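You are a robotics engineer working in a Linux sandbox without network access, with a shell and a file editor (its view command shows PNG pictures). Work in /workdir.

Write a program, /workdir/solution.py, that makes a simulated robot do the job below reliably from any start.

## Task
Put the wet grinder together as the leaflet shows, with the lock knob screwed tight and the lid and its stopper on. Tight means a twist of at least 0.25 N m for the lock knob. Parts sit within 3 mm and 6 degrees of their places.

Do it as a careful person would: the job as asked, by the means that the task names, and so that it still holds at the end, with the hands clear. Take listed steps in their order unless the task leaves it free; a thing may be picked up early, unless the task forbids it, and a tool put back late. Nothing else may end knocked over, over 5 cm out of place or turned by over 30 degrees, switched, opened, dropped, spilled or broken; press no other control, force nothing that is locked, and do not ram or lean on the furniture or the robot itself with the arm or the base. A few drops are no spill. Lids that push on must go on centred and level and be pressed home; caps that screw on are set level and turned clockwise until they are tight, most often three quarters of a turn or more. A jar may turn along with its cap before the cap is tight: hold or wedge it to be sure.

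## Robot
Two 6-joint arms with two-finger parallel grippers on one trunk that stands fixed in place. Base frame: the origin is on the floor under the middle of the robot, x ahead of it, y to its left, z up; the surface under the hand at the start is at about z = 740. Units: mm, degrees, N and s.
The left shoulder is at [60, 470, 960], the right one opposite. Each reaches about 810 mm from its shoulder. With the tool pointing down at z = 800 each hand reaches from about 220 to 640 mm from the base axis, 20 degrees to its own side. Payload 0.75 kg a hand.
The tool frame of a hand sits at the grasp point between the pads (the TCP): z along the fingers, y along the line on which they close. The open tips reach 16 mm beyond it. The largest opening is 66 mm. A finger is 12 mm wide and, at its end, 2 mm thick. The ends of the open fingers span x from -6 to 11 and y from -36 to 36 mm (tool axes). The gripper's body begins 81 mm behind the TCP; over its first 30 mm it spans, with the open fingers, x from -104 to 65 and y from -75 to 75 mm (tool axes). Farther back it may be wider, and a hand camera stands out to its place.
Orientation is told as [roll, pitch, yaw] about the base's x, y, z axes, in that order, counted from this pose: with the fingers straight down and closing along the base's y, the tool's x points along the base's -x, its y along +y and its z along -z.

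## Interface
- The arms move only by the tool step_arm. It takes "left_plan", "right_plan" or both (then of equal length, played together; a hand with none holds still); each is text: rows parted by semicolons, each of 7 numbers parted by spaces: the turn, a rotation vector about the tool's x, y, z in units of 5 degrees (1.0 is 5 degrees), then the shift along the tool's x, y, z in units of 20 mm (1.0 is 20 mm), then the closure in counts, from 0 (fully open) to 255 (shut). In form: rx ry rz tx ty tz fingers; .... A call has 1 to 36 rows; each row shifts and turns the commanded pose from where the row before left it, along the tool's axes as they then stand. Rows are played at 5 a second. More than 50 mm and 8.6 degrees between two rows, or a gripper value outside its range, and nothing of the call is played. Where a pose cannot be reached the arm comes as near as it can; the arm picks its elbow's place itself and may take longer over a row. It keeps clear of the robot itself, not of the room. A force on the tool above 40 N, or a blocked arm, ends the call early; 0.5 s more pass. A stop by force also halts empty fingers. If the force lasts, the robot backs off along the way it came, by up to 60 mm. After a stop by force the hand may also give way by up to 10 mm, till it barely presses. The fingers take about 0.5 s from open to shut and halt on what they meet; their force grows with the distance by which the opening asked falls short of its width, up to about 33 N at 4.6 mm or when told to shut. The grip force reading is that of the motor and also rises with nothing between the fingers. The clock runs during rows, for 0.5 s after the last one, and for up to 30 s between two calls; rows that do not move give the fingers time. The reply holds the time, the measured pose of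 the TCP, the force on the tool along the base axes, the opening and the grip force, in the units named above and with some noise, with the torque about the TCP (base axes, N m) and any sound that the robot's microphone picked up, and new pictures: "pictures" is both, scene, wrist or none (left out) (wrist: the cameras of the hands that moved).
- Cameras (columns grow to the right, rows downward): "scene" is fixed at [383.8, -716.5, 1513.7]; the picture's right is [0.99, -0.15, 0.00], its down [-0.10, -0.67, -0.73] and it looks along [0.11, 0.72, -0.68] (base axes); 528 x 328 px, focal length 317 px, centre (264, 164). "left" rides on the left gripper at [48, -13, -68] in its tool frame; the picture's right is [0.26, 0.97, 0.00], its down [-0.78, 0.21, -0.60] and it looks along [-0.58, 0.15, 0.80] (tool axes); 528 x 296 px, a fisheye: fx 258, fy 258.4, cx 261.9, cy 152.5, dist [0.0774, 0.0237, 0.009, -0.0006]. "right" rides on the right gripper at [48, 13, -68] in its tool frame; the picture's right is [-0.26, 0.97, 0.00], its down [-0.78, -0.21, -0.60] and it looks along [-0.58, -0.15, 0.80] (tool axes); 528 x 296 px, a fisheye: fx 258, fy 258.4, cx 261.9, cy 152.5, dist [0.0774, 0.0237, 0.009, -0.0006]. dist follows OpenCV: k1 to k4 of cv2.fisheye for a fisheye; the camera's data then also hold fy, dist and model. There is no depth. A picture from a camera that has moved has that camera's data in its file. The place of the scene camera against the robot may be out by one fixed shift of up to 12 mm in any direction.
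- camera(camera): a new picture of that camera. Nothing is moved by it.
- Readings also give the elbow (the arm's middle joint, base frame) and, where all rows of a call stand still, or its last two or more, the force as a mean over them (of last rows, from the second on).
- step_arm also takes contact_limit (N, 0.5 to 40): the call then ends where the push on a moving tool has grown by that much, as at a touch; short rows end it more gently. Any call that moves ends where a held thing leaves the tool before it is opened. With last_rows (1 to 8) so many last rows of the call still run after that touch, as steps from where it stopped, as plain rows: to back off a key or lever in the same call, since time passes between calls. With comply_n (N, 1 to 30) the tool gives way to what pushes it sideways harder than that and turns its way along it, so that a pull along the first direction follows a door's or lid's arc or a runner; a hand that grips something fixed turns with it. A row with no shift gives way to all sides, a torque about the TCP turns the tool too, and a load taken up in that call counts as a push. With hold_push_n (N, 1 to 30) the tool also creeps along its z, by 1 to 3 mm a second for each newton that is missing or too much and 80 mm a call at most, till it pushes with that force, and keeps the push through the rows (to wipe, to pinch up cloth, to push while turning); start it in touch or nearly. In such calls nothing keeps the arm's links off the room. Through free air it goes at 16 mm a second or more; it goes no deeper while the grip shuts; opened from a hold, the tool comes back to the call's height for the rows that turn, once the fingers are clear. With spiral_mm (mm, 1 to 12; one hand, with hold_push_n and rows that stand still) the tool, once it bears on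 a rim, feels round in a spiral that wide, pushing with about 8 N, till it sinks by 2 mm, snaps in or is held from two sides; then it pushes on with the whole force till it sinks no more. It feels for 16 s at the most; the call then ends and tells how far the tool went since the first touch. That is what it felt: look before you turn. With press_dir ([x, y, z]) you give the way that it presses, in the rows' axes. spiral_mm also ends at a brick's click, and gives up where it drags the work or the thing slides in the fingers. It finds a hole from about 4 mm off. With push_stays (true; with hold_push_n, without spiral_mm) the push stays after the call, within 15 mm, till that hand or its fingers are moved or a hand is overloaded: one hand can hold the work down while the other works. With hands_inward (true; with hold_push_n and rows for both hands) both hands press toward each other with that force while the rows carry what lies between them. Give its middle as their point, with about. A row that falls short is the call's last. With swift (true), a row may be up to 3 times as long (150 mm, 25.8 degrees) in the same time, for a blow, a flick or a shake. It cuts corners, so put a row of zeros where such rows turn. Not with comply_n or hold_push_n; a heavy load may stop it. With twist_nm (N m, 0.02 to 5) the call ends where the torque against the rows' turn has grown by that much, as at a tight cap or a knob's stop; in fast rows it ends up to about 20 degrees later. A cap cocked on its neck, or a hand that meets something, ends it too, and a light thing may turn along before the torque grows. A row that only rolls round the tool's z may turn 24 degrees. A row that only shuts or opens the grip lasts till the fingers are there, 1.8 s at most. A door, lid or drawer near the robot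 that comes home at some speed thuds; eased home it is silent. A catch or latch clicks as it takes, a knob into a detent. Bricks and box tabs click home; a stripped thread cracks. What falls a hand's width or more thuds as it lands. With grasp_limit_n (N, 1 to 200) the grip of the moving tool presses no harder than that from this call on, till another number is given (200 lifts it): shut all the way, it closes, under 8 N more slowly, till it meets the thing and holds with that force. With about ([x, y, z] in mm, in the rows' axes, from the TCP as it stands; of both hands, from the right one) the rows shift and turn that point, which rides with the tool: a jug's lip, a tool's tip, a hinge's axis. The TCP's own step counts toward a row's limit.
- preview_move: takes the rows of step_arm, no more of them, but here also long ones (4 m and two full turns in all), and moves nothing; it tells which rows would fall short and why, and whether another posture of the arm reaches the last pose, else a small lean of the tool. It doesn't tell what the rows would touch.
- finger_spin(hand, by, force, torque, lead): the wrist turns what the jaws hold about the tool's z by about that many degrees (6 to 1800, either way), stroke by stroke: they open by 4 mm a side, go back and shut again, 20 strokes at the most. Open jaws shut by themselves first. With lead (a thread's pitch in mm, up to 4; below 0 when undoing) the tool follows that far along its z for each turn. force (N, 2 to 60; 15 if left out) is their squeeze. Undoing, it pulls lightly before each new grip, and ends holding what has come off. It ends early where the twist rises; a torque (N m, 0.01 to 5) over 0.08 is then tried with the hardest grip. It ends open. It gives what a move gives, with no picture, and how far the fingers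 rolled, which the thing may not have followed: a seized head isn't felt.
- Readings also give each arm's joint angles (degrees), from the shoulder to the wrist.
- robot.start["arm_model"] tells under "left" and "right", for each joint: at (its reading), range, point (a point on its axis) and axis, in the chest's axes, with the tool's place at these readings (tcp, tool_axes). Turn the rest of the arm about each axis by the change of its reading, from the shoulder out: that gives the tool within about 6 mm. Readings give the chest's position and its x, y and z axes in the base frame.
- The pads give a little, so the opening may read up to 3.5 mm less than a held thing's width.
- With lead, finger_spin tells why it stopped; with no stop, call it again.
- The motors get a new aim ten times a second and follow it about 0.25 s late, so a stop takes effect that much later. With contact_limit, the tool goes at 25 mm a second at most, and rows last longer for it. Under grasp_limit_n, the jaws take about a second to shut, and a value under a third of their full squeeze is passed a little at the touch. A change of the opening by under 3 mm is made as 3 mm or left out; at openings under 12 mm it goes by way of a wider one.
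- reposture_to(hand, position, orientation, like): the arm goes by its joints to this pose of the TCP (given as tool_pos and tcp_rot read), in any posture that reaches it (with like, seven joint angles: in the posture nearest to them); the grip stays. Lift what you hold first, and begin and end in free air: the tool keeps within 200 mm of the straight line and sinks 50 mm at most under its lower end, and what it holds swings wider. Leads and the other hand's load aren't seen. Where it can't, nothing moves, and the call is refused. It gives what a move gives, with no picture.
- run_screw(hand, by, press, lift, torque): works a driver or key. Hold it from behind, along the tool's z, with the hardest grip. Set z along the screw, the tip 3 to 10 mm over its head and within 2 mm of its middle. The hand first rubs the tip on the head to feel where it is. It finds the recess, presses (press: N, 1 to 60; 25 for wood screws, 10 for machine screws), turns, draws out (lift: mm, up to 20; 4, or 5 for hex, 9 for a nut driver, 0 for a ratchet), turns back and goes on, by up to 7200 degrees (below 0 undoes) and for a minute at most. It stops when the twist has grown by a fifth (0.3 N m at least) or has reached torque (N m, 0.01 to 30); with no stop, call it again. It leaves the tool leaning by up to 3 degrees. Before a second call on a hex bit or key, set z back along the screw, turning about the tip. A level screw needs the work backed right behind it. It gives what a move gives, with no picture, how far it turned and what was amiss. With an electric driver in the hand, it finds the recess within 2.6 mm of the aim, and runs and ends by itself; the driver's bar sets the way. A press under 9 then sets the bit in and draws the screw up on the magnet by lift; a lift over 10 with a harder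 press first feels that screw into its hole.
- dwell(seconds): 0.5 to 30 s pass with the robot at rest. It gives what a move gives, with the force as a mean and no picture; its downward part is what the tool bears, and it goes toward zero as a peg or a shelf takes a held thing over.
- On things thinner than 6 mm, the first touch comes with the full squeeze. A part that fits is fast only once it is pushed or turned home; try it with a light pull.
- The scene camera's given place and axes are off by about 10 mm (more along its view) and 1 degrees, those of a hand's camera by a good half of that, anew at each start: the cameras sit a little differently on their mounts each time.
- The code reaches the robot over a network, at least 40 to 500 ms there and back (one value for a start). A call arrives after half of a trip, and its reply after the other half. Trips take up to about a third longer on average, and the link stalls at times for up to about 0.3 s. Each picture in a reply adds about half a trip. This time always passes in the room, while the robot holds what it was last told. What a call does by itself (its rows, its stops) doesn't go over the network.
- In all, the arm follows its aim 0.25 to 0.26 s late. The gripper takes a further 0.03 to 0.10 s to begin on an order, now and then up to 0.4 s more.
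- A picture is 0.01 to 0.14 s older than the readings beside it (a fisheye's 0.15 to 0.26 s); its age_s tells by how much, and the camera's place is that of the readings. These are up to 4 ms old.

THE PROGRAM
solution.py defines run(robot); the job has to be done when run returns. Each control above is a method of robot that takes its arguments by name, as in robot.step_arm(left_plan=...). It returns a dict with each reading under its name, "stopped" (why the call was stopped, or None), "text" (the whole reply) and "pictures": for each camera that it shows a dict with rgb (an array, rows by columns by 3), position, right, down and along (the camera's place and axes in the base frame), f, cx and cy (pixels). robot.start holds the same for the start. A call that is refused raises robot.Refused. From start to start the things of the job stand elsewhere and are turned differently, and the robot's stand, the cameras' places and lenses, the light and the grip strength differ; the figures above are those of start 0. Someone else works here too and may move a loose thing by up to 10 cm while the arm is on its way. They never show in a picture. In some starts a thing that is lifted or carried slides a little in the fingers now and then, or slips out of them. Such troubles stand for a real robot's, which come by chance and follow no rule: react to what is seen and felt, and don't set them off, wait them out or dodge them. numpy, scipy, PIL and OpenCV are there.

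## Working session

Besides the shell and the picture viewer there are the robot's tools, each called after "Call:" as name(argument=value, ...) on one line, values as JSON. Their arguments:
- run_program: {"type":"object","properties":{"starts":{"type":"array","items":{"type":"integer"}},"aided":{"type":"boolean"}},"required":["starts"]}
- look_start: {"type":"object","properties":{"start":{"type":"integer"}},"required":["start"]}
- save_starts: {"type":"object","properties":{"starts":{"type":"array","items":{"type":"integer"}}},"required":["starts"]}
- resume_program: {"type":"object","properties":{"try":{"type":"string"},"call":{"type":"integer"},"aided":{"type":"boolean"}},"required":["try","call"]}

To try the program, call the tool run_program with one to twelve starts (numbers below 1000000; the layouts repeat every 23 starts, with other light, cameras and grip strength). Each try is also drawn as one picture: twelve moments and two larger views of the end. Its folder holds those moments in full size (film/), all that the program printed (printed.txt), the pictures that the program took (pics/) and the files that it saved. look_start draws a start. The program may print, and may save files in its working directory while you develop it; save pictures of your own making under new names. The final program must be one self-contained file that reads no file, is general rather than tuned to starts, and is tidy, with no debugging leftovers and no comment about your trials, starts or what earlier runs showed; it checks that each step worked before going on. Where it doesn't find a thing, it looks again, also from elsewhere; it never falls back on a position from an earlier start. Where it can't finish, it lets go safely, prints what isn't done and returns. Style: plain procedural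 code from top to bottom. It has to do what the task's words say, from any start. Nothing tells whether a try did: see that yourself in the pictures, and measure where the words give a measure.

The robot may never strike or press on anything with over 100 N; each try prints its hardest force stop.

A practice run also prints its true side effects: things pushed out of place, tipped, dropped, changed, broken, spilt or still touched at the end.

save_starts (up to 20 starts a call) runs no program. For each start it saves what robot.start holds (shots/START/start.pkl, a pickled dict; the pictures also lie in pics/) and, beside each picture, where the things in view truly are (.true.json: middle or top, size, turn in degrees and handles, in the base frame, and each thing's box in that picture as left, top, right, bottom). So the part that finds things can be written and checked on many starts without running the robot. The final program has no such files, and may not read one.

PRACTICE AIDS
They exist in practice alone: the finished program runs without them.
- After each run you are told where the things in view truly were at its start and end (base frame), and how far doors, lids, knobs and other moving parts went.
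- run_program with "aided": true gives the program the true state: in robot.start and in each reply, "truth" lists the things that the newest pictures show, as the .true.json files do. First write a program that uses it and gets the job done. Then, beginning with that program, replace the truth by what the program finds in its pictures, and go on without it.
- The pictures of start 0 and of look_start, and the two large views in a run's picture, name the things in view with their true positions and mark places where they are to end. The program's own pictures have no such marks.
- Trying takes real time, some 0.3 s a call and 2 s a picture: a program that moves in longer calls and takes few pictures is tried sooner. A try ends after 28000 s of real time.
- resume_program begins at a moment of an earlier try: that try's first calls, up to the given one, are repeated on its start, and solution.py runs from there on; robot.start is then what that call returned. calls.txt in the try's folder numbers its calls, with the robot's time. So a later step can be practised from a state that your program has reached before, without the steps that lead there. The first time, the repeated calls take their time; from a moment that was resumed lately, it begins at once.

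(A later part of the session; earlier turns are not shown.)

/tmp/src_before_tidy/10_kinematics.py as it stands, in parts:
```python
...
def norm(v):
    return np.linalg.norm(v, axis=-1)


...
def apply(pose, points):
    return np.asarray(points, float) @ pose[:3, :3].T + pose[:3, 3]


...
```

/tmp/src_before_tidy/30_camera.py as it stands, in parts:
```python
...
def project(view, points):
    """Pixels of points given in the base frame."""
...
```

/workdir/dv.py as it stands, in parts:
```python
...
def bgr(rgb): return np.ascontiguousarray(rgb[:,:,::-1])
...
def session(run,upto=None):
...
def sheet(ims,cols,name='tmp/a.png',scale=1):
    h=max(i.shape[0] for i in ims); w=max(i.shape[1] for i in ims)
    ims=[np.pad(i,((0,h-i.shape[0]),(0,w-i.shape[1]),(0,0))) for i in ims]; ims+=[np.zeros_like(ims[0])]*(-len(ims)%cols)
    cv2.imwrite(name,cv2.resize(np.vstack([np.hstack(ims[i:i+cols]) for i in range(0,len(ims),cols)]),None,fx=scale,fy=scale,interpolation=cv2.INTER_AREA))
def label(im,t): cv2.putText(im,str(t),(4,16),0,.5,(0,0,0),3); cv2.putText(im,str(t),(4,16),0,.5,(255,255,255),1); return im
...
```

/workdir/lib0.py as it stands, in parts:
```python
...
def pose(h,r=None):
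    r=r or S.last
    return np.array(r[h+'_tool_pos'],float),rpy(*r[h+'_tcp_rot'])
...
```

View /workdir/runs/035_start96/film.png

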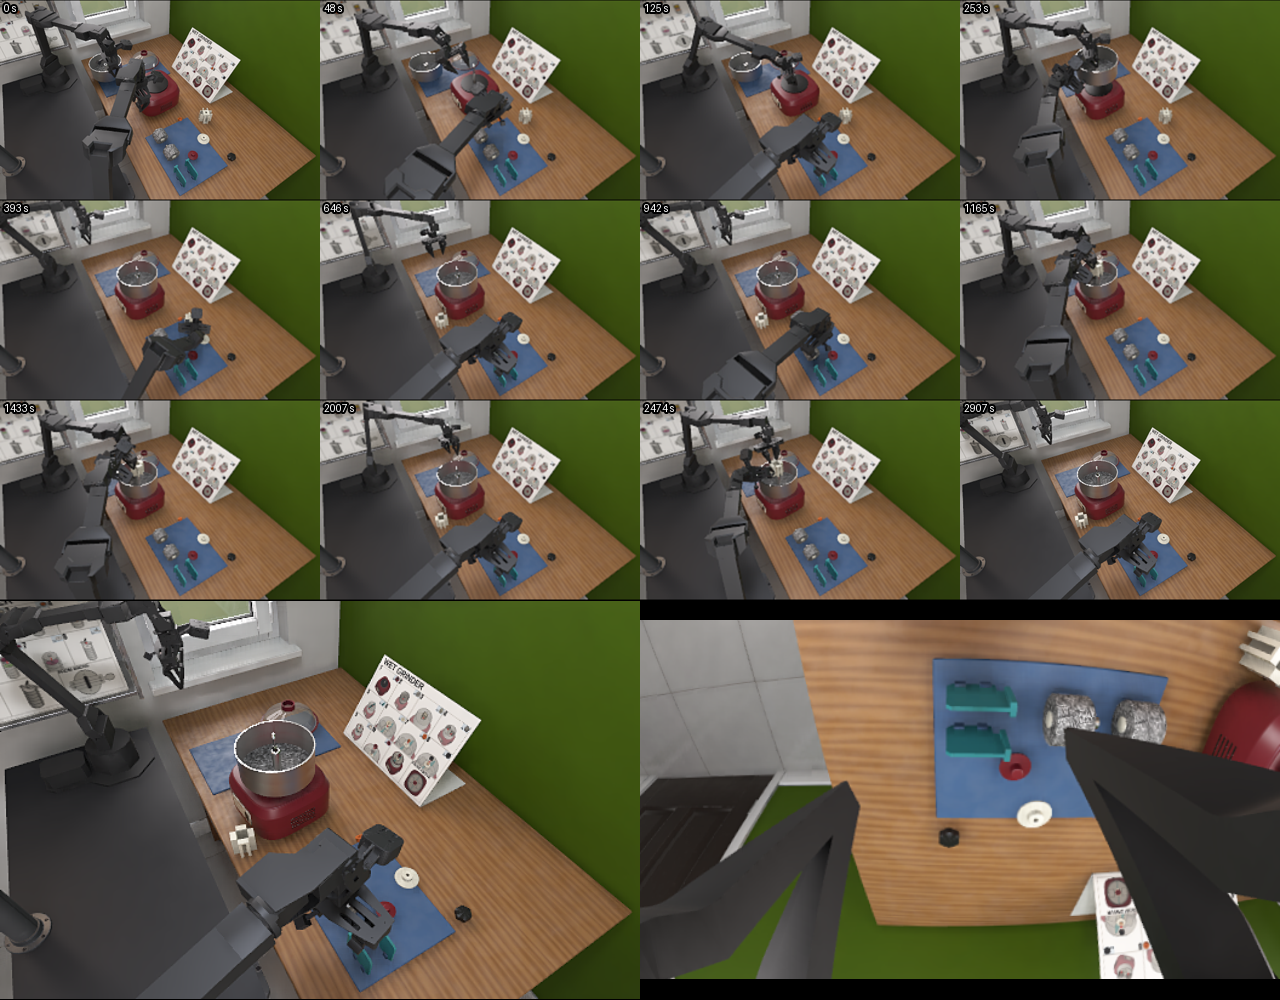

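```bash
cd /workdir; cat src/45_finding.py; grep -n "holder" src/25_shapes.py; cat /tmp/vw.py; sed -n 44,70p runs/035_start96/printed.txt
```

```text
# ---------------------------------------------------------------- finding things

STEP = 4.0
GRID = np.stack(np.meshgrid(np.arange(120, 900, STEP), np.arange(-620, 760, STEP), indexing="ij"), -1)
SIGNS = {  # colour, height at which it is sought, turns to try, how far off a guess may be, share of a clear find
    "board": ("mat", 6, range(-30, 31, 5), 6, 0.1), "mat": ("mat", 6, range(-15, 16, 3), 8, 0.1),
    "leaflet": ("cream", 12, range(-20, 21, 4), 12, 0.35), "base": ("red", 126, range(0, 90, 15), 10, 0.37),
    "drum": ("stone", 23, [0], 10, 0.45), "lid": ("red", 87, [0], 5, 0.33),
    "roller": ("stone", 40, range(0, 360, 30), 6, 0.37), "wiper": ("teal", 55, range(0, 360, 10), 6, 0.42),
    "holder": ("cream", 45, range(0, 90, 22), 6, 0.37), "plate": ("cream", 10, [0], 4, 0.48),
    "stopper": ("red", 19, [0], 4, 0.45), "knob": ("black", 19, range(0, 60, 20), 4, 0.45),
    "ring": ("orange", 11, [0], 4, 0.45),
}
LYING = {  # how parts may lie that have fallen over
    "roller": [ry(-90), ry(54)], "holder": [ry(90), ry(90) @ rz(45)], "ring": [ry(90)], "stopper": [ry(134)],
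    "knob": [ry(44) @ rz(30)], "wiper": [rx(side * tilt) for tilt in (88, 65, 42) for side in (1, -1)],
}
LOOK_ALIKE = {  # turns that hardly change a part's looks
    "roller": [rz(180)], "wiper": [shift(78) @ rz(180)], "holder": [rz(90), shift(z=62) @ rx(180), shift(z=62) @ rx(180) @ rz(90)],
}


def toppled(pose):
    return angle(pose[:3, 2], UP) > 25


def support(points):
    """Height of the table or of the mat under each point."""
    height = np.full(len(points), TABLE)
    for name in ("board", "mat"):
        if name in state.poses:
            local = apply(inv(state.poses[name]), points)[:, :2]
            height[(np.abs(local) < shape_of(name).points[:, :2].max(0)).all(1)] = MAT
    return height


def set_down(name, pose):
    """The pose shifted up or down till the part rests on the table or a mat."""
    skin = apply(pose, shape_of(name).skin)
    return shift(z=(support(skin) - skin[:, 2]).max()) @ pose


def votes(colour, height, views):
    """For each spot of the grid at this height: the share of the pictures that show the colour rather than the table."""
    points = np.dstack([GRID, np.full(GRID.shape[:2], TABLE + height)]).astype(np.float32)
    yes, seen = np.zeros(GRID.shape[:2], np.float32), np.zeros(GRID.shape[:2], np.float32)
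    for view in views:
        smooth, pixels = cv2.GaussianBlur(view.rgb, (0, 0), 0.8), project(view, points)
        suits = likeness(colour, view.hand, smooth)
        if colour == "stone":
            grain = np.abs(np.log((view.rgb[..., 1] + 20.0) / (cv2.GaussianBlur(view.rgb[..., 1], (0, 0), 2) + 20.0)))
            suits = suits * between(cv2.medianBlur(grain.astype(np.float32), 5), 0.035, 9, 0.03)
        against = sum(likeness(other, view.hand, smooth) for other in ("wood", "mat") if other != colour)
        weight = sample(view.clear, pixels) * np.minimum(1, 300 / norm(points - view.pose[:3, 3])) ** 2
        yes += weight * sample((suits - 0.5 * against).astype(np.float32), pixels)
        seen += weight
    return yes / (seen + 0.3)


def guesses(name, views, lying, count):
    """Likely poses: where the colour's votes match the part's cross-section."""
    colour, height, turns = SIGNS[kind_of(name)][:3]
    shape = shape_of(name)
    lying = shift(z=-apply(lying, shape.skin)[:, 2].min()) @ lying
    top = apply(lying, shape.skin)[:, 2].max()
    if toppled(lying):
        height, turns = 4 + top / 2, range(0, 360, 20)
    tally = votes(colour, height, views)
    others = standing((name, "board", "racks", "mat"))
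    spots = np.c_[GRID.reshape(-1, 2), np.full(GRID.size // 2, TABLE + height)]
    tally[(distance(others, spots).reshape(tally.shape) < 2) & (tally > 0)] = 0
    tally[GRID[..., 0] < state.table_edge] = -0.3
    if colour == "mat":
        tally[(GRID[..., 1] > 100) != (name == "mat")] = -0.3
    elif "leaflet" in state.poses:
        tally[apply(inv(state.poses["leaflet"]), spots)[:, 0].reshape(tally.shape) > -10] *= 0.3
    half = int((shape.radius + norm(shape.middle[:2]) + 20) / STEP)
    offsets = (np.stack(np.mgrid[-half:half + 1, -half:half + 1], -1) * STEP).reshape(-1, 2)
    scores = []
    for turn in turns:
        away = np.min([local_distance(shape, apply(inv(rz(turn) @ lying), np.c_[offsets, np.full(len(offsets), z)]))
                       for z in (height - 8, height - 4, height)], 0).reshape(2 * half + 1, -1)
        platter = (norm(offsets).reshape(away.shape) < 78) & (name == "base")
        inside, halo = (away < 2) & ~platter, (away > 8) & (away < 20) | platter
        scores.append(cv2.filter2D(tally, -1, inside / inside.sum() - 0.8 * halo / halo.sum(), borderType=cv2.BORDER_REPLICATE))
    scores, places = np.array(scores), []
    while len(places) < count and scores.max() > 0.08:
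        gap = norm(GRID - GRID.reshape(-1, 2)[scores.max(0).argmax()])
        nearby = np.where(gap < 1.6 * norm(shape.middle[:2]) + 12, scores, -1)
        places.append([])
        while len(places[-1]) < 4 and nearby.max() > 0.5 * scores.max():
            k, i, j = np.unravel_index(nearby.argmax(), nearby.shape)
            places[-1].append(shift(*GRID[i, j], TABLE) @ rz(turns[k]) @ lying)
            nearby[np.abs(wrap(np.array(turns) - turns[k])) < 18] = -1
        scores[:, gap < 0.8 * shape.radius] = 0
    return places


def best_views(name, pose, views, count):
    """The nearest pictures that show a good part of a thing."""
    points = apply(pose, shape_of(name).skin[::9])
    worth = [sample(view.clear, project(view, points)).mean() / (norm(points - view.pose[:3, 3]).mean() + 50) for view in views]
    return [views[k] for k in np.argsort(worth)[::-1][:count] if worth[k] > 0]


def restings(name, pose):
    """The ways a part may rest at a place: level, or leaning on a mat's edge."""
    if name in ("board", "mat", "leaflet", "base"):
        return [pose]
    skin = apply(pose, shape_of(name).skin)
    raised = support(skin) > TABLE
    if raised.all() or not raised.any() or kind_of(name) in ("drum", "lid", "wiper"):
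        return [set_down(name, pose)]
    uphill = rz(heading(skin[raised].mean(0) - skin[~raised].mean(0)))
    steepest = min(45, 1000 / shape_of(name).radius)
    return [set_down(name, nudge(pose, skin.mean(0), np.r_[0, 0, 0, -tilt * uphill[:3, 1]])) for tilt in np.linspace(0, steepest, 4)]


def looseness(name, pose, reach):
    """How far a fit may go from a guess at a resting part."""
    radius = shape_of(name).radius
    if toppled(pose):
        return (reach, reach, 0.7 * reach) + (min(2 * reach, 600 / radius),) * 3
    edge = np.ptp(support(apply(pose, shape_of(name).skin))) > 0 and name not in ("board", "mat", "base")
    edge = edge or angle(pose[:3, 2], UP) > 5
    tilt = min(1.5 * reach, 300 / radius) if edge else 0.4
    spin = 0 if len(SIGNS[kind_of(name)][2]) == 1 else min(2 * reach, 500 / radius)
    return reach, reach, 2 if edge else 0.7, tilt, tilt, spin


def search(name, views):
    """The pose of a thing on the table that suits the pictures best, with the share of its edges found."""
    reach, clear = SIGNS[kind_of(name)][3:]
    best = (np.eye(4), 0.0)
    for widening, lying in product((1, 2), [np.eye(4)] + LYING.get(kind_of(name), [])):
        for place in guesses(name, views, lying, 2 if toppled(lying) else 3) if best[1] < clear else []:
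            if best[1] < clear:
                near = best_views(name, place[0], views, 5)
                results = [fit(name, pose, near, looseness(name, pose, widening * reach), rounds=2)
                           for guess in place for pose in restings(name, guess)]
                pose, share = max(results, key=lambda result: result[1])
                if share > 0.6 * best[1]:
                    best = max(best, refine(name, pose, best_views(name, pose, views, 9), reach / 2), key=lambda result: result[1])
    return best


def refine(name, pose, views, reach):
    """Fits a resting part again, also turned in the ways that look nearly the same."""
    pose, share = fit(name, pose, views, looseness(name, pose, reach))
    if name == "holder" and share < SIGNS[name][4]:
        pose = max((fit(name, pose @ rz(turn), views[:5], looseness(name, pose, 5)) for turn in (0, 22, 45, 68)), key=lambda result: result[1])[0]
    if kind_of(name) not in LOOK_ALIKE:
        return pose, share
    twins = [pose] + [pose @ turn for turn in LOOK_ALIKE[kind_of(name)] if toppled(pose) or not toppled(turn)]
    return max((fit(name, twin, views, looseness(name, pose, 1.5), rounds=2) for twin in twins), key=lambda result: result[1])


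def table_edge(views):
    """How far ahead the table begins: where the wood's share rises most."""
    wood = np.mean(votes("wood", 0, views)[:50] > 0.2, 1)
    return GRID[np.argmax(wood[4:] - wood[:-4]) + 2, 0, 0]


149:        "holder": make_shape([prism("cream", np.concatenate([channel @ turn for turn in quarters]), 0, 62)] + lips
"vw.py RUN n1,n2.. [k]: pictures with the believed poses drawn"
exec(open('/workdir/dv.py').read())
L,V=session(sys.argv[1],'none'); ns=[int(x) for x in sys.argv[2].split(',')]; names=sys.argv[3].split(',') if len(sys.argv)>3 and sys.argv[3] else []; k=float(sys.argv[4]) if len(sys.argv)>4 else 1.5
ims=[]
for v in V:
    if v.n in ns:
        state.poses=dict(v.poses); P=dict(v.poses); P.update({n:true_tool(h,v.hands[h][0])@g for h,(n,g) in v.held.items()})
        ims.append(label(draw(v,[(n,P[n]) for n in names if n in P],k),'%d %s'%(v.n,v.hand)))
        print(v.n,v.hand,{n:pp(P[n]).round(1).tolist() for n in names if n in P})
sheet(ims,2)
== trouble 203: call 203 t 327 cpu 36 wall 518
   [217] fit board in find_again by rrr: 0.25 d [-0.2 -1.1 -0.2  0.1 -0.  -0.1]
   [217] fit roller 2 in find_again by rrr: 0.39 d [ 0.3  0.1  0.1 -0.   0.   0.4]
   [217] fit ring in find_again by rrr: 0.61 d [ 0.6  0.3 -0.1 -0.8 -0.7  0.4]
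   [217] search holder [ 625.3 -117.8  779.8   88.5   90.4] 0.46
   [221] fit holder in confirm by r: 0.45 d [-0.2 -1.  -0.7  0.6 -0.8  0.4]
   [223] fit holder in confirm by r: 0.23 d [ 0.3  0.6  0.1 -1.   0.7 -0.6]
   [231] close_on right holder opening 27.6
   [233] fit holder in fitted by r: 0.15 d [-0.8 -0.6  0.2  0.5 -0.9 -0.4]
== holder fetch 233: call 233 t 396 cpu 49 wall 600
   [236] fit holder in fitted by r: 0.18 d [ 2.3  0.5 -0.3 -0.7  3.6 -0.1]
== holder fetch 246: call 246 t 417 cpu 49 wall 628
   [252] fit holder in confirm by l: 0.01 d [ 0.9  1.7  0.  -0.   0.   0.4]
Trouble: the holder is not where it was.
== trouble 252: call 252 t 430 cpu 50 wall 642
   [268] fit board in find_again by rrr: 0.34 d [ 2.6 -0.9  0.4  0.3  0.2  0.7]
   [268] fit roller 2 in find_again by rrr: 0.49 d [ 0.2 -0.1  0.1 -0.  -0.  -0.4]
   [268] search holder [287.2  47.1 739.8  74.6   0.3] 0.24
   [280] search holder [287.2  46.8 739.8 164.3   0.4] 0.23
   [345] search holder [286.9  46.9 740.4 164.1   0.6] 0.23
   [356] search holder [287.7  46.4 739.9 164.2   0.3] 0.23
   [421] search holder [ 609.1 -256.6  753.1  124.2    8.8] 0.10
   [485] search holder [287.2  46.9 740.3 164.    0.2] 0.24
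   [489] fit holder in confirm by l: 0.25 d [-0.1  0.4 -0.1 -0.  -0.1  0.1]
   [491] fit holder in confirm by l: 0.21 d [ 0.   0.4 -0.2  0.   0.  -0.1]
   [497] close_on left holder opening 27.1
   [499] fit holder in fitted by l: 0.16 d [-0.4 -0.1  0.   0.6 -0.8 -0.3]
```

```bash
cd /workdir; sed -n 135,160p src/25_shapes.py; export OMP_NUM_THREADS=1; python3 - <<'EOF'
exec(open('/workdir/dv.py').read())
L,V=session('035_start96','none')
print([(v.n,v.hand[0]) for v in V if 200<v.n<290])
EOF
cat dv.py | head -60
```

```text
        "finger": make_shape([block(FINGER, 6)], 4),
        "jaws": make_shape([block(FINGER_OUTLINE, 99, pose) for pose in finger_poses(np.eye(4), FULL_OPENING)], 1),
        "palm": make_shape([block(sections, 16) for sections in PALM], 10),
        "forearm": make_shape([block(((-30, -45, 45, -45, 45), (FOREARM + 20, -40, 40, -40, 40)), 40)], 25),
        "board": make_shape([prism("mat", rectangle(-135, 135, -165, 165), 0, 8)], 12),
        "racks": make_shape(racks, 12),
        "mat": make_shape([prism("mat", rectangle(-233, 233, -125, 125), 0, 8)], 12),
        "leaflet": make_shape([block(((0, 0, 300, -210, 210), (260, 149, 151, -210, 210)), 300)], 15),
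        "base": make_shape([sweep("red", squircle, [(21, 8), (23.3, 13), (21.5, 108), (12, 126.5), (2, 130.5), (-99, 130.5), (-99, 8)]),
                            prism("clear", 1.14 * squircle, 0, 9), turned("any", (0, 130), (78, 130), (78, 138), (0, 138))], 8),
        "post": make_shape([turned("any", (0, 138), (7.4, 138), (7.4, 212.5), (3.8, 213), (3.8, 269), (0, 269)),
                            prism("any", rectangle(-6.25, 6.25, -4, 4), 211, 228.3)], 2),
        "drum": make_shape([turned("any", (8.5, 0), (104, 0), (104, 90), (107, 94), (106, 95.5), (102.5, 95.5), (102, 17.3), (94, 17.4),
                                   (13, 17.3), (13, 74.5), (8.5, 74.5))], 6),
        "holder": make_shape([prism("cream", np.concatenate([channel @ turn for turn in quarters]), 0, 62)] + lips
                             + [prism("any", rectangle(-6.8, 6.8, -4.5, 4.5), 45, 62.01, hollow=True)], 3),
        "roller": make_shape([turned("stone", (0, -25), (31, -25), (33.7, -22), (33.7, 22), (31, 25), (0, 25)),
                              turned("any", (0, 24), (5, 24), (5, 34.5), (8.6, 34.5), (8.6, 41.3), (0, 41.3)),
                              turned("cream", (0, -26.5), (11, -26.5), (11, -24), (0, -24))], 3, ry(-90)),
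        "wiper": make_shape([prism("teal", blade, -2.5, 2.5), prism("teal", rectangle(0, 7.6, 22, 74), -8.7, 8.7)], 3, rx(-90)),
        "plate": make_shape([turned("cream", (4.3, 0), (30.8, 0), (30.8, 4), (14, 5.5), (14, 16), (4.3, 16))], 3),
        "ring": make_shape([turned("orange", (4.3, 0), (11.9, 0), (11.9, 12), (4.3, 12))], 2),
        "knob": make_shape([prism("black", circle(18.5 + 1.05 * np.cos(6 * turns) + 0.15 * np.cos(12 * turns)), 9.5, 22.3),
                            turned("black", (4, 0), (10, 0), (10, 11), (4, 11)), turned("black", (0, 21), (17, 21), (17, 24), (0, 24))], 2),
        "lid": make_shape([turned("red", (99.5, 7.5), (107.5, 7.5), (107.5, 10.7), (99.5, 10.7)),
                           turned("clear", (0, 0), (99, 0), (99, 50), (90, 60), (23, 70), (0, 70)),
[(201, 'r'), (211, 'r'), (214, 'r'), (217, 'r'), (221, 'r'), (223, 'r'), (233, 'r'), (236, 'r'), (252, 'l'), (262, 'r'), (265, 'r'), (268, 'r'), (274, 'l'), (277, 'l'), (280, 'l'), (286, 'r'), (289, 'r')]
"offline helpers: replay logs with the source modules"
import glob, pickle, sys, time, os
_src=''.join(open(f).read() for f in sorted(glob.glob('/workdir/src/[0-9]*.py')))
open('/workdir/tmp/_all.py','w').write(_src)
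exec(compile(_src,'/workdir/tmp/_all.py','exec'))
from tools import grid
np.set_printoptions(precision=2, suppress=True, linewidth=200)
OLD=[False]
def load(run):
    OLD[0]=run[:3]<'027'
    d=glob.glob(f'/workdir/runs/{run}') or glob.glob(f'/workdir/runs/{run}*'); f=open(d[0]+'/log.pkl','rb'); L=[]
    while True:
        try: L.append(pickle.load(f))
        except Exception: return L
def restart(L):
    r=L[0][1]['reply']
    if len(r.get('pictures') or {})<3: o=OLD[0]; r=load('013_start0')[0][1]['reply']; OLD[0]=o
    begin(SimpleNamespace(start=r,reposture_to=lambda **k:r,Refused=KeyError))
    if OLD[0]:
        for h in HANDS: state.arms[h].mount=inv(read_pose(r,h))@picture_pose(r['pictures'][h])
_mv=make_view
def make_view(h,p):
    A=state.arms[h]; q=A.q
    if OLD[0]: A.q=inverse(h,picture_pose(p)@inv(A.mount),q[4]<0)
    v=_mv(h,p); A.q=q; return v
def bgr(rgb): return np.ascontiguousarray(rgb[:,:,::-1])
def survey_views(L):
    restart(L); V=[]
    for n,k in L[1:]:
        r=k['reply']
        if 'left_tool_pos' in r: take_readings(r)
        for h,p in (r.get('pictures') or {}).items():
            if h!='scene': V.append(make_view(h,p))
    return V
def sviews(s):
    V=survey_views(load('010_start%d'%s)); E=pickle.load(open(f'/workdir/tmp/cal_{s}.pkl','rb'))
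    for h in HANDS: state.arms[h].errors=E[h]; state.arms[h].stand=mounting(h,E[h])
    balance_colours(V)
    for v in V: v.pose=true_camera(v.hand,v.q)
    return V
def oldviews(run='006'):
    from tools import log
    sviews(0); V=[]
    for n,r in log(run):
        take_readings(r)
        for h,p in r['pictures'].items(): V.append(make_view(h,p))
    return V
def rect(v,o,u,w,hw,hh,k=2,gridmm=20,gamma=1):
    a,b=np.meshgrid(np.arange(-hw*k,hw*k+1)/k,-np.arange(-hh*k,hh*k+1)/k)
    X=np.array(o)+a[...,None]*np.array(u)+b[...,None]*np.array(w); uv=project(v,X).astype(np.float32)
    im=cv2.remap(bgr(v.rgb),uv,None,cv2.INTER_CUBIC)
    if gamma!=1: im=(255*(im/255.)**gamma).astype(np.uint8)
    ov=im.copy()
    for x in range(-(hw//gridmm)*gridmm,hw+1,gridmm):
        cv2.line(ov,((x+hw)*k,0),((x+hw)*k,2*hh*k),(255,255,0),1); cv2.putText(im,str(x),((x+hw)*k+2,2*hh*k-3),0,.35,(0,255,255),1)
    for y in range(-(hh//gridmm)*gridmm,hh+1,gridmm):
        cv2.line(ov,(0,(hh-y)*k),(2*hw*k,(hh-y)*k),(255,255,0),1); cv2.putText(im,str(y),(2,(hh-y)*k-2),0,.35,(0,255,255),1)
    return cv2.addWeighted(im,.7,ov,.3,0)
import json
def truth(s):
```

```bash
cd /workdir; export OMP_NUM_THREADS=1; python3 - <<'EOF'
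exec(open('/workdir/dv.py').read())
L,V=session('035_start96','none')
ims=[]
def crop(v,P,r=55,s=320):
    uv=project(v,np.array([P]))[0]; d=norm(np.array(P)-v.pose[:3,3]); h=int(r*258/d*1.1)
    im=cv2.copyMakeBorder(bgr(v.rgb),300,300,300,300,0); x,y=int(uv[0])+300,int(uv[1])+300
    return label(cv2.resize(im[y-h:y+h,x-h:x+h],(s,s),interpolation=cv2.INTER_CUBIC),'%d %s'%(v.n,v.hand))
for v in V:
    if v.n in (211,214,217,221): ims.append(crop(v,(625,-90,780)))
    if v.n in (262,274,277,489): ims.append(crop(v,(287,47,775)))
for v in V:
    if v.n<201 and 'holder' in v.poses and v.n>190: ims.append(crop(v,apply(v.poses['holder'],(0,0,31))))
for v in V:
    if v.n in (252,491): ims.append(crop(v,(287,47,775)))
sheet(ims,4)
EOF
sed -n 118,133p src/25_shapes.py
```

```text
FINGER_OUTLINE = ((16, -1.7, 8.4, 0, 0.1), (-36, -11.8, 20.7, -0.3, 17.8))
PALM = (((-75, -30, 8, -77, 77), (-97, -30, 8, -77, 77)), ((-97, -40, 25, -40, 40), (-215, -40, 40, -40, 40)),
        ((-95, -120, -30, -30, 30), (-137, -120, -30, -30, 30)), ((-66, 30, 65, -32, 32), (-100, 8, 65, -32, 32)))


def make_shapes():
    """The robot's hand and the grinder's parts. A part's origin is under its middle; a roller's is its stone's middle."""
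    turns = np.arange(48) * np.pi / 24
    squircle = circle(100 / (np.abs(np.cos(turns)) ** 5 + np.abs(np.sin(turns)) ** 5) ** 0.2)
    channel = np.array([(16.3, -16.3), (16.3, -14.2), (31.5, -14.2), (31.5, -8.2), (27.5, -8.2), (27.5, -12.1), (16.3, -12.1),
                        (16.3, 12.1), (27.5, 12.1), (27.5, 8.2), (31.5, 8.2), (31.5, 14.2), (16.3, 14.2)])
    quarters = [rz(-90 * k)[:2, :2] for k in range(4)]
    lips = [prism("cream", rectangle(27.5, 31.5, *ys) @ turn, 0, 58.7) for turn in quarters for ys in ((-12, -6), (6, 12))]
    blade = [(7.6, 22), (16, 22), (16, 0), (72, 0), (78, 6), (78, 68), (72, 74), (7.6, 74)]
    racks = [prism("any", rectangle(x - 2, x + 2, y - 16, y + 16), 8, 12) for x in (-92, -51) for y in (9, 114)]
    racks += [prism("any", rectangle(x - 8, x + 8, -137, -93), 8, 21) for x in (-100, -40)]
```

View /workdir/tmp/a.png

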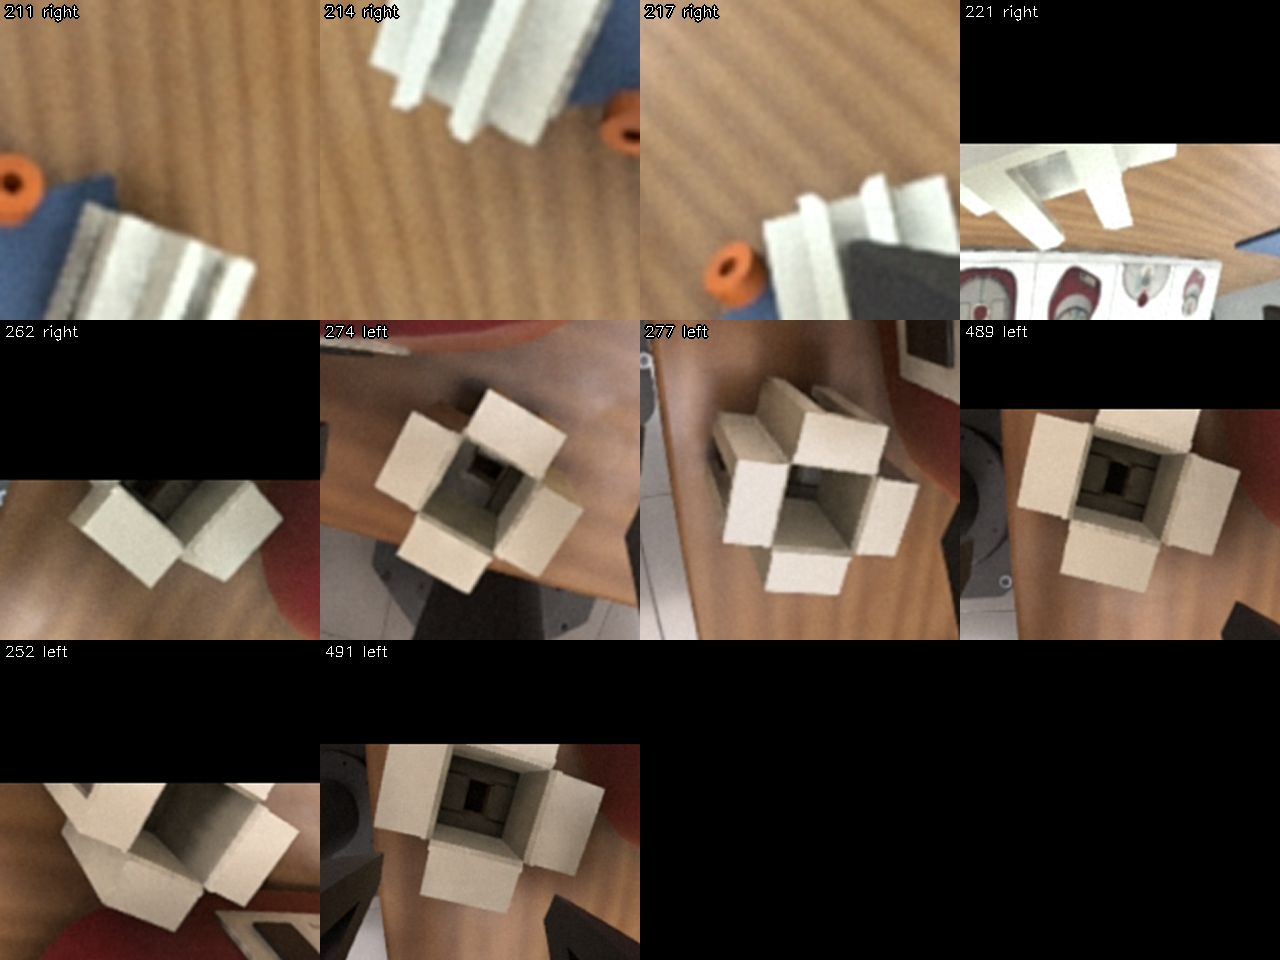

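```bash
cd /workdir; sed -n 1,116p src/25_shapes.py; sed -n 160,201p src/25_shapes.py
```

```text
# ---------------------------------------------------------------- shapes

CELL = 0.5


def distance_map(polygon):
    """Signed distances to a polygon on a grid around it."""
    low = polygon.min(0) - 30
    size = ((polygon.max(0) + 30 - low) / CELL).astype(int)
    mask = np.zeros(size[::-1], np.uint8)
    cv2.fillPoly(mask, [((polygon - low) / CELL * 16).round().astype(np.int32)], 1, shift=4)
    outer, inner = (cv2.distanceTransform(m, cv2.DIST_L2, cv2.DIST_MASK_PRECISE) for m in (1 - mask, mask))
    return low, (CELL * (outer - np.maximum(inner - 1, 0))).astype(np.float16)


def look_up(chart, x, y):
    low, image = chart
    u, v = (x - low[0]) / CELL + 0.5, (y - low[1]) / CELL + 0.5
    i, j = u.clip(0, image.shape[1] - 1), v.clip(0, image.shape[0] - 1)
    return image[j.astype(int), i.astype(int)] + 0.8 * CELL * np.hypot(u - i, v - j)


def circle(radii, count=48):
    turns = np.arange(count) * 2 * np.pi / count
    return np.c_[np.cos(turns), np.sin(turns)] * np.reshape(radii, (-1, 1))


def rectangle(x0, x1, y0, y1):
    return np.array([(x0, y0), (x1, y0), (x1, y1), (x0, y1)], float)


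def sweep(colour, outline, profile, hollow=False):
    """A body along z: an outline (None for a turned body) widened by each (offset, z) of a profile."""
    profile = np.array(profile, float)
    ring = circle(0.3) if outline is None else np.array(outline, float)
    sides = unit(np.roll(ring, -1, 0) - ring) @ [[0, -1], [1, 0]]
    mitre = (sides + np.roll(sides, 1, 0)) / (1 + (sides * np.roll(sides, 1, 0)).sum(1))[:, None]
    offsets = profile[:, 0] - 0.3 if outline is None else profile[:, 0]
    corners = np.array([np.c_[ring + max(offset, -0.2 if offset < -90 else offset) * mitre, np.full(len(ring), z)]
                        for offset, z in zip(offsets, profile[:, 1])])
    slopes = unit(np.roll(profile, -1, 0) - profile) @ [[0, -1], [1, 0]]
    faces = np.array([np.c_[outward * sides, np.full(len(ring), upward)] for outward, upward in slopes])
    real = (profile[:, 0] > -90)
    edges = np.r_[np.concatenate([corners, np.roll(corners, -1, 1), faces, np.roll(faces, 1, 0)], -1)[real],
                  np.concatenate([corners, np.roll(corners, -1, 0), faces, np.roll(faces, 1, 1)], -1)[real & np.roll(real, -1)]]
    edges = edges.reshape(-1, 4, 3)
    if hollow:
        edges[:, 2:] *= np.where(np.abs(edges[:, 2:, 2:]) > 0.5, 1, -1)
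    return SimpleNamespace(colour=colour, edges=edges, hollow=hollow, planes=None, profile=distance_map(profile),
                           outline=None if outline is None else distance_map(ring))


def turned(colour, *profile):
    """A turned body from its (radius, z) corners, going outward, up and back."""
    ends = [] if profile[0][0] != 0 else [(-99, profile[-1][1]), (-99, profile[0][1])]
    return sweep(colour, None, [p for p in profile if p[0] != 0] + ends)


def prism(colour, outline, z0, z1, hollow=False):
    return sweep(colour, outline, [(0, z0), (0, z1), (-99, z1), (-99, z0)], hollow)


def block_corners(sections):
    return np.array([[(x, y, z) for x, y in rectangle(x0, x1, y0, y1)] for z, x0, x1, y0, y1 in sections])


def block(sections, spacing, pose=np.eye(4)):
    """A convex body from its cross-sections (z, x0, x1, y0, y1)."""
    rings = apply(pose, block_corners(sections))
    planes = np.unique(ConvexHull(rings.reshape(-1, 3)).equations.round(5), axis=0)
    lines = [line for a, b in zip(rings, rings[1:]) for line in zip(a, b)]
    for a, b in zip(rings, rings[1:]):
        for ring in np.linspace(a, b, int(abs(a[0, 2] - b[0, 2]) / spacing) + 2):
            lines += zip(ring, np.roll(ring, -1, 0))
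    edges = []
    for a, b in lines:
        heights = planes[:, :3] @ (a + b) / 2 + planes[:, 3]
        touching = planes[heights > heights.max() - 0.01, :3]
        edges.append((a, b, touching[0], touching[-1]))
    return SimpleNamespace(colour="any", edges=edges, hollow=False, planes=planes)


def local_distance(shape, points):
    x, y, z = apply(shape.laid, points).T
    result = np.full(len(x), 999.0)
    for body in shape.bodies:
        if body.planes is not None:
            away = (points @ body.planes[:, :3].T + body.planes[:, 3]).max(1)
        else:
            away = look_up(body.profile, np.hypot(x, y) if body.outline is None else look_up(body.outline, x, y), z)
        result = np.maximum(result, -away) if body.hollow else np.minimum(result, away)
    return result


def make_shape(bodies, spacing, laid=np.eye(4)):
    """Joins bodies and lists points along their edges, each with its tangent and its two faces' normals."""
    rows, colours = [], []
    for body in bodies:
        for a, b, n, m in body.edges:
            count = int(norm(b - a) / spacing) + 1
            rows += [(a + (b - a) * (k + 0.5) / count, (b - a) / count, n, m) for k in range(count)]
            colours += [body.colour] * count
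    rows = np.array(rows) @ laid[:3, :3]
    rows[:, 0] += inv(laid)[:3, 3]
    shape = SimpleNamespace(bodies=bodies, laid=laid)
    outside = local_distance(shape, rows[:, 0] + 1.2 * unit(rows[:, 2] + rows[:, 3])) > 0.1
    shape.points, shape.steps, shape.normals = rows[outside, 0], rows[outside, 1], rows[outside, 2:]
    shape.colours = np.array(colours)[outside]
    shape.sharp = (shape.normals[:, 0] * shape.normals[:, 1]).sum(1) < 0.75
    shape.middle = (shape.points.min(0) + shape.points.max(0)) / 2
    shape.radius = norm(shape.points - shape.middle).max()
    farthest_first = shape.points[np.argsort(-norm(shape.points - shape.middle))]
    shape.skin = farthest_first[np.unique((farthest_first / (1.8 * spacing)).round(), axis=0, return_index=True)[1]]
    return shape


                           turned("clear", (0, 0), (99, 0), (99, 50), (90, 60), (23, 70), (0, 70)),
                           turned("red", (19.5, 69.5), (24.2, 69.5), (24.2, 88), (19.5, 88))], 6),
        "stopper": make_shape([turned("red", (0, 0), (18, 0), (19, 11), (24, 11), (24, 13.5), (9, 15), (9, 29), (0, 29))], 3),
    }
    shapes["jaws"].sharp[:] = shapes["knob"].sharp[:] = False
    return shapes


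def kind_of(name):
    return name.split()[0]


def shape_of(name):
    return state.shapes[kind_of(name)]


MIRROR = np.diag([1.0, -1.0, 1.0, 1.0])


def finger_poses(tool, opening):
    return [tool @ side @ shift(y=opening / 2) for side in (np.eye(4), MIRROR)]


def arm_things(hand, q, opening):
    """The forearm, the palm and the two fingers as (shape, pose)."""
    arm = state.arms[hand]
    fore, tool = (arm.stand @ link for link in links(hand, q + arm.errors[:6])[1:])
    tool = tool @ arm.jaws
    return ([(state.shapes["forearm"], fore), (state.shapes["palm"], tool)]
            + [(state.shapes["finger"], pose) for pose in finger_poses(tool, opening)])


def distance(things, points, reach=30.0):
    """Distance from each point to the nearest of the (shape, pose) things; beyond reach it is only a bound."""
    result = np.full(len(points), reach)
    for shape, pose in things:
        near = np.flatnonzero(norm(points - apply(pose, shape.middle)) < shape.radius + reach)
        if len(near):
            result[near] = np.minimum(result[near], local_distance(shape, apply(inv(pose), points[near])))
    return result
```

```bash
cd /workdir; cat src/40_fitting.py; sed -n 60,100p dv.py
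```

```text
# ---------------------------------------------------------------- colours

def hues(hand, rgb):
    """Red and blue against green as logarithms, without the camera's cast, and the brightness."""
    rgb = np.asarray(rgb, np.float32) + 6
    tint = state.arms[hand].tint
    return np.log(rgb[..., 0] / rgb[..., 1]) - tint[0], np.log(rgb[..., 2] / rgb[..., 1]) - tint[1], rgb.max(-1) - 6


def balance_colours(views):
    """Takes each camera's cast from the commonest hue of the table's wood."""
    spots = np.stack(np.meshgrid(np.arange(280, 780, 8), np.arange(-700, 700, 8), TABLE), -1).reshape(-1, 3)
    for hand in HANDS:
        seen = [(view, project(view, spots)) for view in views if view.hand == hand]
        rgb = np.concatenate([sample(view.rgb, pixels[sample(view.clear, pixels) > 0.9]) for view, pixels in seen])
        off = np.transpose(hues(hand, rgb[is_wood(rgb) & (rgb[:, 0] < 240)])[:2]) - (0.33, -0.47)
        cast = np.zeros(2)
        for width in np.geomspace(0.15, 0.06, 12):
            cast = np.average(off, 0, np.exp(-0.5 * (norm(off - cast) / width) ** 2) + 1e-12)
        state.arms[hand].tint = state.arms[hand].tint + cast


def between(value, low, high, soft):
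    return np.clip(np.minimum(value - low, high - value) / soft + 0.5, 0, 1)


def likeness(colour, hand, rgb):
    """From 0 to 1: how well pixels suit a named colour."""
    red, blue, light = hues(hand, rgb)
    if colour == "red":
        return between(red + 1.2 * np.minimum(blue, 0), 0.32, 9, 0.2) * between(blue, -0.3, 0.7, 0.15)
    if colour == "orange":
        glare = 0.6 * between(light, 250, 999, 6) * between(blue, -9, -0.33, 0.1)
        return np.maximum(glare, between(red - 0.5 * blue, 0.78, 9, 0.15) * between(blue, -9, -0.4, 0.2) * between(light, 90, 999, 30))
    if colour == "teal":
        return between(red, -9, -0.35, 0.2) * between(blue, -0.45, 0.12, 0.1)
    if colour == "mat":
        return between(blue - red, 0.22, 9, 0.12) * between(blue, 0.08, 9, 0.06)
    if colour == "wood":
        return between(red, 0.1, 0.62, 0.06) * between(blue, -0.9, -0.17, 0.08) * between(light, 45, 250, 10)
    plain = between(red, -0.1, 0.19, 0.08) * between(blue, -0.33, 0.08, 0.08)
    if colour == "cream":
        return plain * between(light, 110, 999, 50)
    if colour == "black":
        gloss = np.clip(70 - light, 0, 40) / 80
        return between(light, -99, 120, 60) * between(red, -0.35, 0.3 + gloss, 0.15) * between(blue, -0.45 - gloss, 0.3, 0.15)
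    return plain


# ---------------------------------------------------------------- fitting shapes to pictures

def surroundings(view, without=()):
    """What may hide things in a picture: the parts, the fingers and the other arm."""
    poses = dict(state.poses)
    poses.update({name: true_tool(hand, view.hands[hand][0]) @ grasp for hand, (name, grasp) in view.held.items()})
    things = [(shape_of(name), pose) for name, pose in poses.items() if name not in without]
    for hand, (q, opening) in view.hands.items():
        if hand != view.hand or "jaws" not in without:
            things += arm_things(hand, q, opening)[2 if hand == view.hand else 0:]
    return things


def unhidden(things, points, eye):
    """Which points have a free line of sight to the eye."""
    way, length = unit(eye - points), norm(eye - points)
    gone, free, active = np.full(len(points), 1.5), np.ones(len(points), bool), np.arange(len(points))
    middle, spread = points.mean(0), norm(points - points.mean(0)).max()
    line = np.linspace(middle, eye, 12)
    things = [(s, pose) for s, pose in things if norm(line - apply(pose, s.middle)).min() < s.radius + spread + 20]
    while len(active):
        away = distance(things, points[active] + way[active] * gone[active, None], 60.0)
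        free[active[away < -0.3]] = False
        gone[active] += np.maximum(away, 0.8 + 0.04 * gone[active])
        active = active[free[active] & (gone[active] < length[active] - 10)]
    return free


def visible_edges(shape, pose, view, things):
    """Points on the outlines and creases that a picture shows, with the way outward from each in the picture."""
    eye = view.pose[:3, 3]
    facing = (shape.normals * (apply(inv(pose), eye) - shape.points)[:, None]).sum(-1) > 0
    outline = facing[:, 0] != facing[:, 1]
    index = np.flatnonzero((outline | (facing[:, 0] & shape.sharp)) & (shape.colours != "clear"))
    index = index[in_picture(view, project(view, apply(pose, shape.points[index])), 4)]
    if len(index):
        index = index[unhidden(things + [(shape, pose)], apply(pose, shape.points[index] + 0.3 * shape.normals[index].sum(1)), eye)]
    points = apply(pose, shape.points[index])
    pixels = project(view, points)
    along = (project(view, points + 0.1 * shape.steps[index] @ pose[:3, :3].T) - pixels) * 10
    across = unit(along) @ [[0, -1], [1, 0]]
    bulge = project(view, points + 0.1 * shape.normals[index].sum(1) @ pose[:3, :3].T) - pixels
    across *= np.where((bulge * across).sum(1) < 0, -1, 1)[:, None]
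    return SimpleNamespace(points=points, pixels=pixels, across=across, outline=outline[index], colours=shape.colours[index],
                           weights=np.minimum(norm(along), 5) / 5 * np.where(outline[index], 1, 0.6))


def edge_peaks(view, edges, offsets):
    """How strongly the picture shows an edge of the right colour at each offset across each point."""
    along = edges.across @ [[0, -1], [1, 0]]
    places = edges.pixels[:, None] + edges.across[:, None] * offsets[:, None]
    image = view.rgb.astype(np.float32)
    rgb = np.mean([sample(image, places + k * along[:, None]) for k in (-2, -1, 0, 1, 2)], 0)
    change = np.roll(rgb, -2, 1) - np.roll(rgb, 2, 1)
    grey = change.mean(-1)
    slope = np.hypot(grey * np.where(edges.colours == "stone", 0.12, 1)[:, None], 1.2 * norm(change - grey[..., None]))
    peaks = (slope > np.roll(slope, 1, 1)) & (slope >= np.roll(slope, -1, 1)) & in_picture(view, places)
    peaks[:, :4] = peaks[:, -4:] = False
    rival = cv2.dilate(slope.astype(np.float32), np.ones((1, 11), np.uint8))
    strength = peaks * slope ** 2 / (slope ** 2 + 100) * slope / (rival + 1e-6)
    for colour in set(edges.colours) - {"any"}:
        rows = edges.colours == colour
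        suits = likeness(colour, view.hand, rgb[rows])
        inner, outer = np.roll(suits, 4, 1), np.roll(suits, -4, 1)
        strength[rows] *= 0.1 + 0.9 * np.where(edges.outline[rows, None], inner * (1 - 0.5 * outer), np.minimum(inner, outer))
    return strength.astype(np.float32)


def spread_peaks(peaks, width):
    """Gives each peak a bell of this width in samples."""
    reach = int(2.5 * width) + 1
    padded = np.pad(peaks, ((0, 0), (reach, reach)))
    return np.max([padded[:, reach + k:reach + k + peaks.shape[1]] * np.float32(np.exp(-0.5 * (k / width) ** 2))
                   for k in range(-reach, reach + 1)], 0)


def nudge(pose, centre, change):
    """Shifts a pose and turns it about a point, both along the outer axes."""
    return frame(centre) @ twist(change) @ frame(-centre) @ pose


def fit(name, pose, views, spread, carrier=None, rounds=3, pivot=None):
    """Fits a part's pose to pictures, starting within about spread (3 shifts, 3 turns) of it.

    With a carrier, the pose is taken in that hand's tool frame. Returns the pose and the share of its edges found.
    """
    shape, spread = shape_of(name), np.array(spread, float) + 1e-6
    frames = [true_tool(carrier, view.hands[carrier][0]) if carrier else np.eye(4) for view in views]
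    things = [surroundings(view, [name]) for view in views]
    random, total, share = np.random.default_rng(0), np.zeros(6), 0.0
    for stage in range(rounds):
        search = spread * (1, 0.35, 0.1, 0.1)[stage]
        centre = apply(pose, shape.middle if pivot is None else pivot)
        slopes, found = [], []
        for view, outer, others in zip(views, frames, things):
            edges = visible_edges(shape, outer @ pose, view, others)
            if len(edges.points) > 3:
                moved = [apply(outer @ nudge(np.eye(4), centre, step) @ inv(outer), edges.points) for step in np.eye(6) * 0.01]
                slopes.append(((project(view, np.array(moved)) - edges.pixels) * edges.across).sum(-1).T * 100)
                found.append((view, edges))
        if not found:
            return pose, 0.0
        slopes, weights = np.concatenate(slopes), np.concatenate([edges.weights for _, edges in found])
        reach = int(np.clip(2.2 * np.percentile(norm(slopes * search), 80) + 5, 6, 45))
        offsets = np.arange(-reach, reach + 0.1, 0.5)
        peaks = np.concatenate([edge_peaks(view, edges, offsets) for view, edges in found])
        rows, change = np.arange(len(peaks)), np.zeros(6)
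        few = rows[::len(rows) // 500 + 1]
        for scale, count in ((1, 1500), (0.4, 400), (0.15, 300))[min(stage, 2):]:
            bells = spread_peaks(peaks[few], max(2.0, 0.7 * scale * np.median(norm(slopes * spread))))
            tries = change + np.r_[np.zeros((1, 6)), random.normal(size=(count, 6))] * spread * scale
            columns = (2 * (tries @ slopes[few].T + reach) + 0.5).clip(0, len(offsets) - 1).astype(int)
            score = bells[np.arange(len(few)), columns] @ weights[few] / weights[few].sum()
            change = tries[np.argmax(score - 0.004 * (((total + tries) / spread) ** 2).sum(1))]
        for width in (1.5, 1.2, 1.0, 0.8, 0.8, 0.8):
            pull = peaks * np.exp(-0.5 * ((offsets - (slopes @ change)[:, None]) / width) ** 2)
            target = pull @ offsets / (pull.sum(1) + 1e-9)
            weighted = slopes.T * weights * pull.max(1) * 0.3
            change = np.linalg.solve(weighted @ slopes + np.diag(spread ** -2), weighted @ target - total / spread ** 2)
        pose, total = nudge(pose, centre, change), total + change
        share = float(pull.max(1) @ weights / (weights.sum() + 3))
    return pose, share


def truth(s):
    T={}
    for c in('scene','left','right'):
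        for t in json.load(open(f'/workdir/shots/{s}/pics/000_{c}.true.json'))['things']: T.setdefault(t['name'],{})[tuple(t['centre'])]=t
    return {k:list(v.values()) for k,v in T.items()}
def draw(v,items,k=2,crop=None,hide=True,mode='dots'):
    "items: list of (name,pose)"
    im=cv2.resize(bgr(v.rgb),None,fx=k,fy=k,interpolation=cv2.INTER_CUBIC); P=[]
    for name,pose in items:
        e=visible_edges(shape_of(name),pose,v,surroundings(v,[name]) if hide else [])
        for p,o in zip(e.pixels,e.outline):
            c=((p+.5)*k-.5); cv2.circle(im,tuple((c*16).round().astype(int)),14,(255,0,255) if o else (0,255,0),-1,cv2.LINE_AA,4)
        P.append(e.pixels)
    if crop:
        P=np.concatenate(P); c=(P.min(0)+P.max(0))/2 if len(P) else project(v,items[0][1][:3,3])
        w,h=(crop,crop) if np.isscalar(crop) else crop
        M=np.float32([[1,0,-(c[0]*k-w/2)//1],[0,1,-(c[1]*k-h/2)//1]]); im=cv2.warpAffine(im,M,(w,h))
    return im
def near_views(V,p,n=6,border=20):
    c=[(norm(v.pose[:3,3]-p),i) for i,v in enumerate(V) if in_picture(v,project(v,p),border) and not finger_mask(v,3)[tuple(project(v,p)[::-1].astype(int))]]
    return [V[i] for _,i in sorted(c)[:n]]
def pp(T): return np.r_[T[:3,3],heading(T[:2,0]),angle(T[:3,2],UP)]
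STARTS=(0,1,2,3,4,5,6,8,14,15,21,23)
def climb(f,x,steps,iters=3):
    x=np.array(x,float); steps=np.array(steps,float)*np.ones(len(x)); best=f(x); print('start',best)
    for it in range(iters):
        for i in range(len(x)):
            for sg in (1,-1):
                ok=False
                while True:
                    y=x.copy(); y[i]+=sg*steps[i]; v=f(y)
                    if v>best+1e-4: best,x,ok=v,y,True
                    else: break
                if ok: break
        steps*=.5; print(it,round(best,4),x,flush=True)
    return x
def session(run,upto=None):
    "views of a run with the state at its first checkpoint (or last picture)"
    L=load(run); restart(L); V=[]; last=None
    for n,k in L[1:]:
        if k.get('state'): last=k['state']
```

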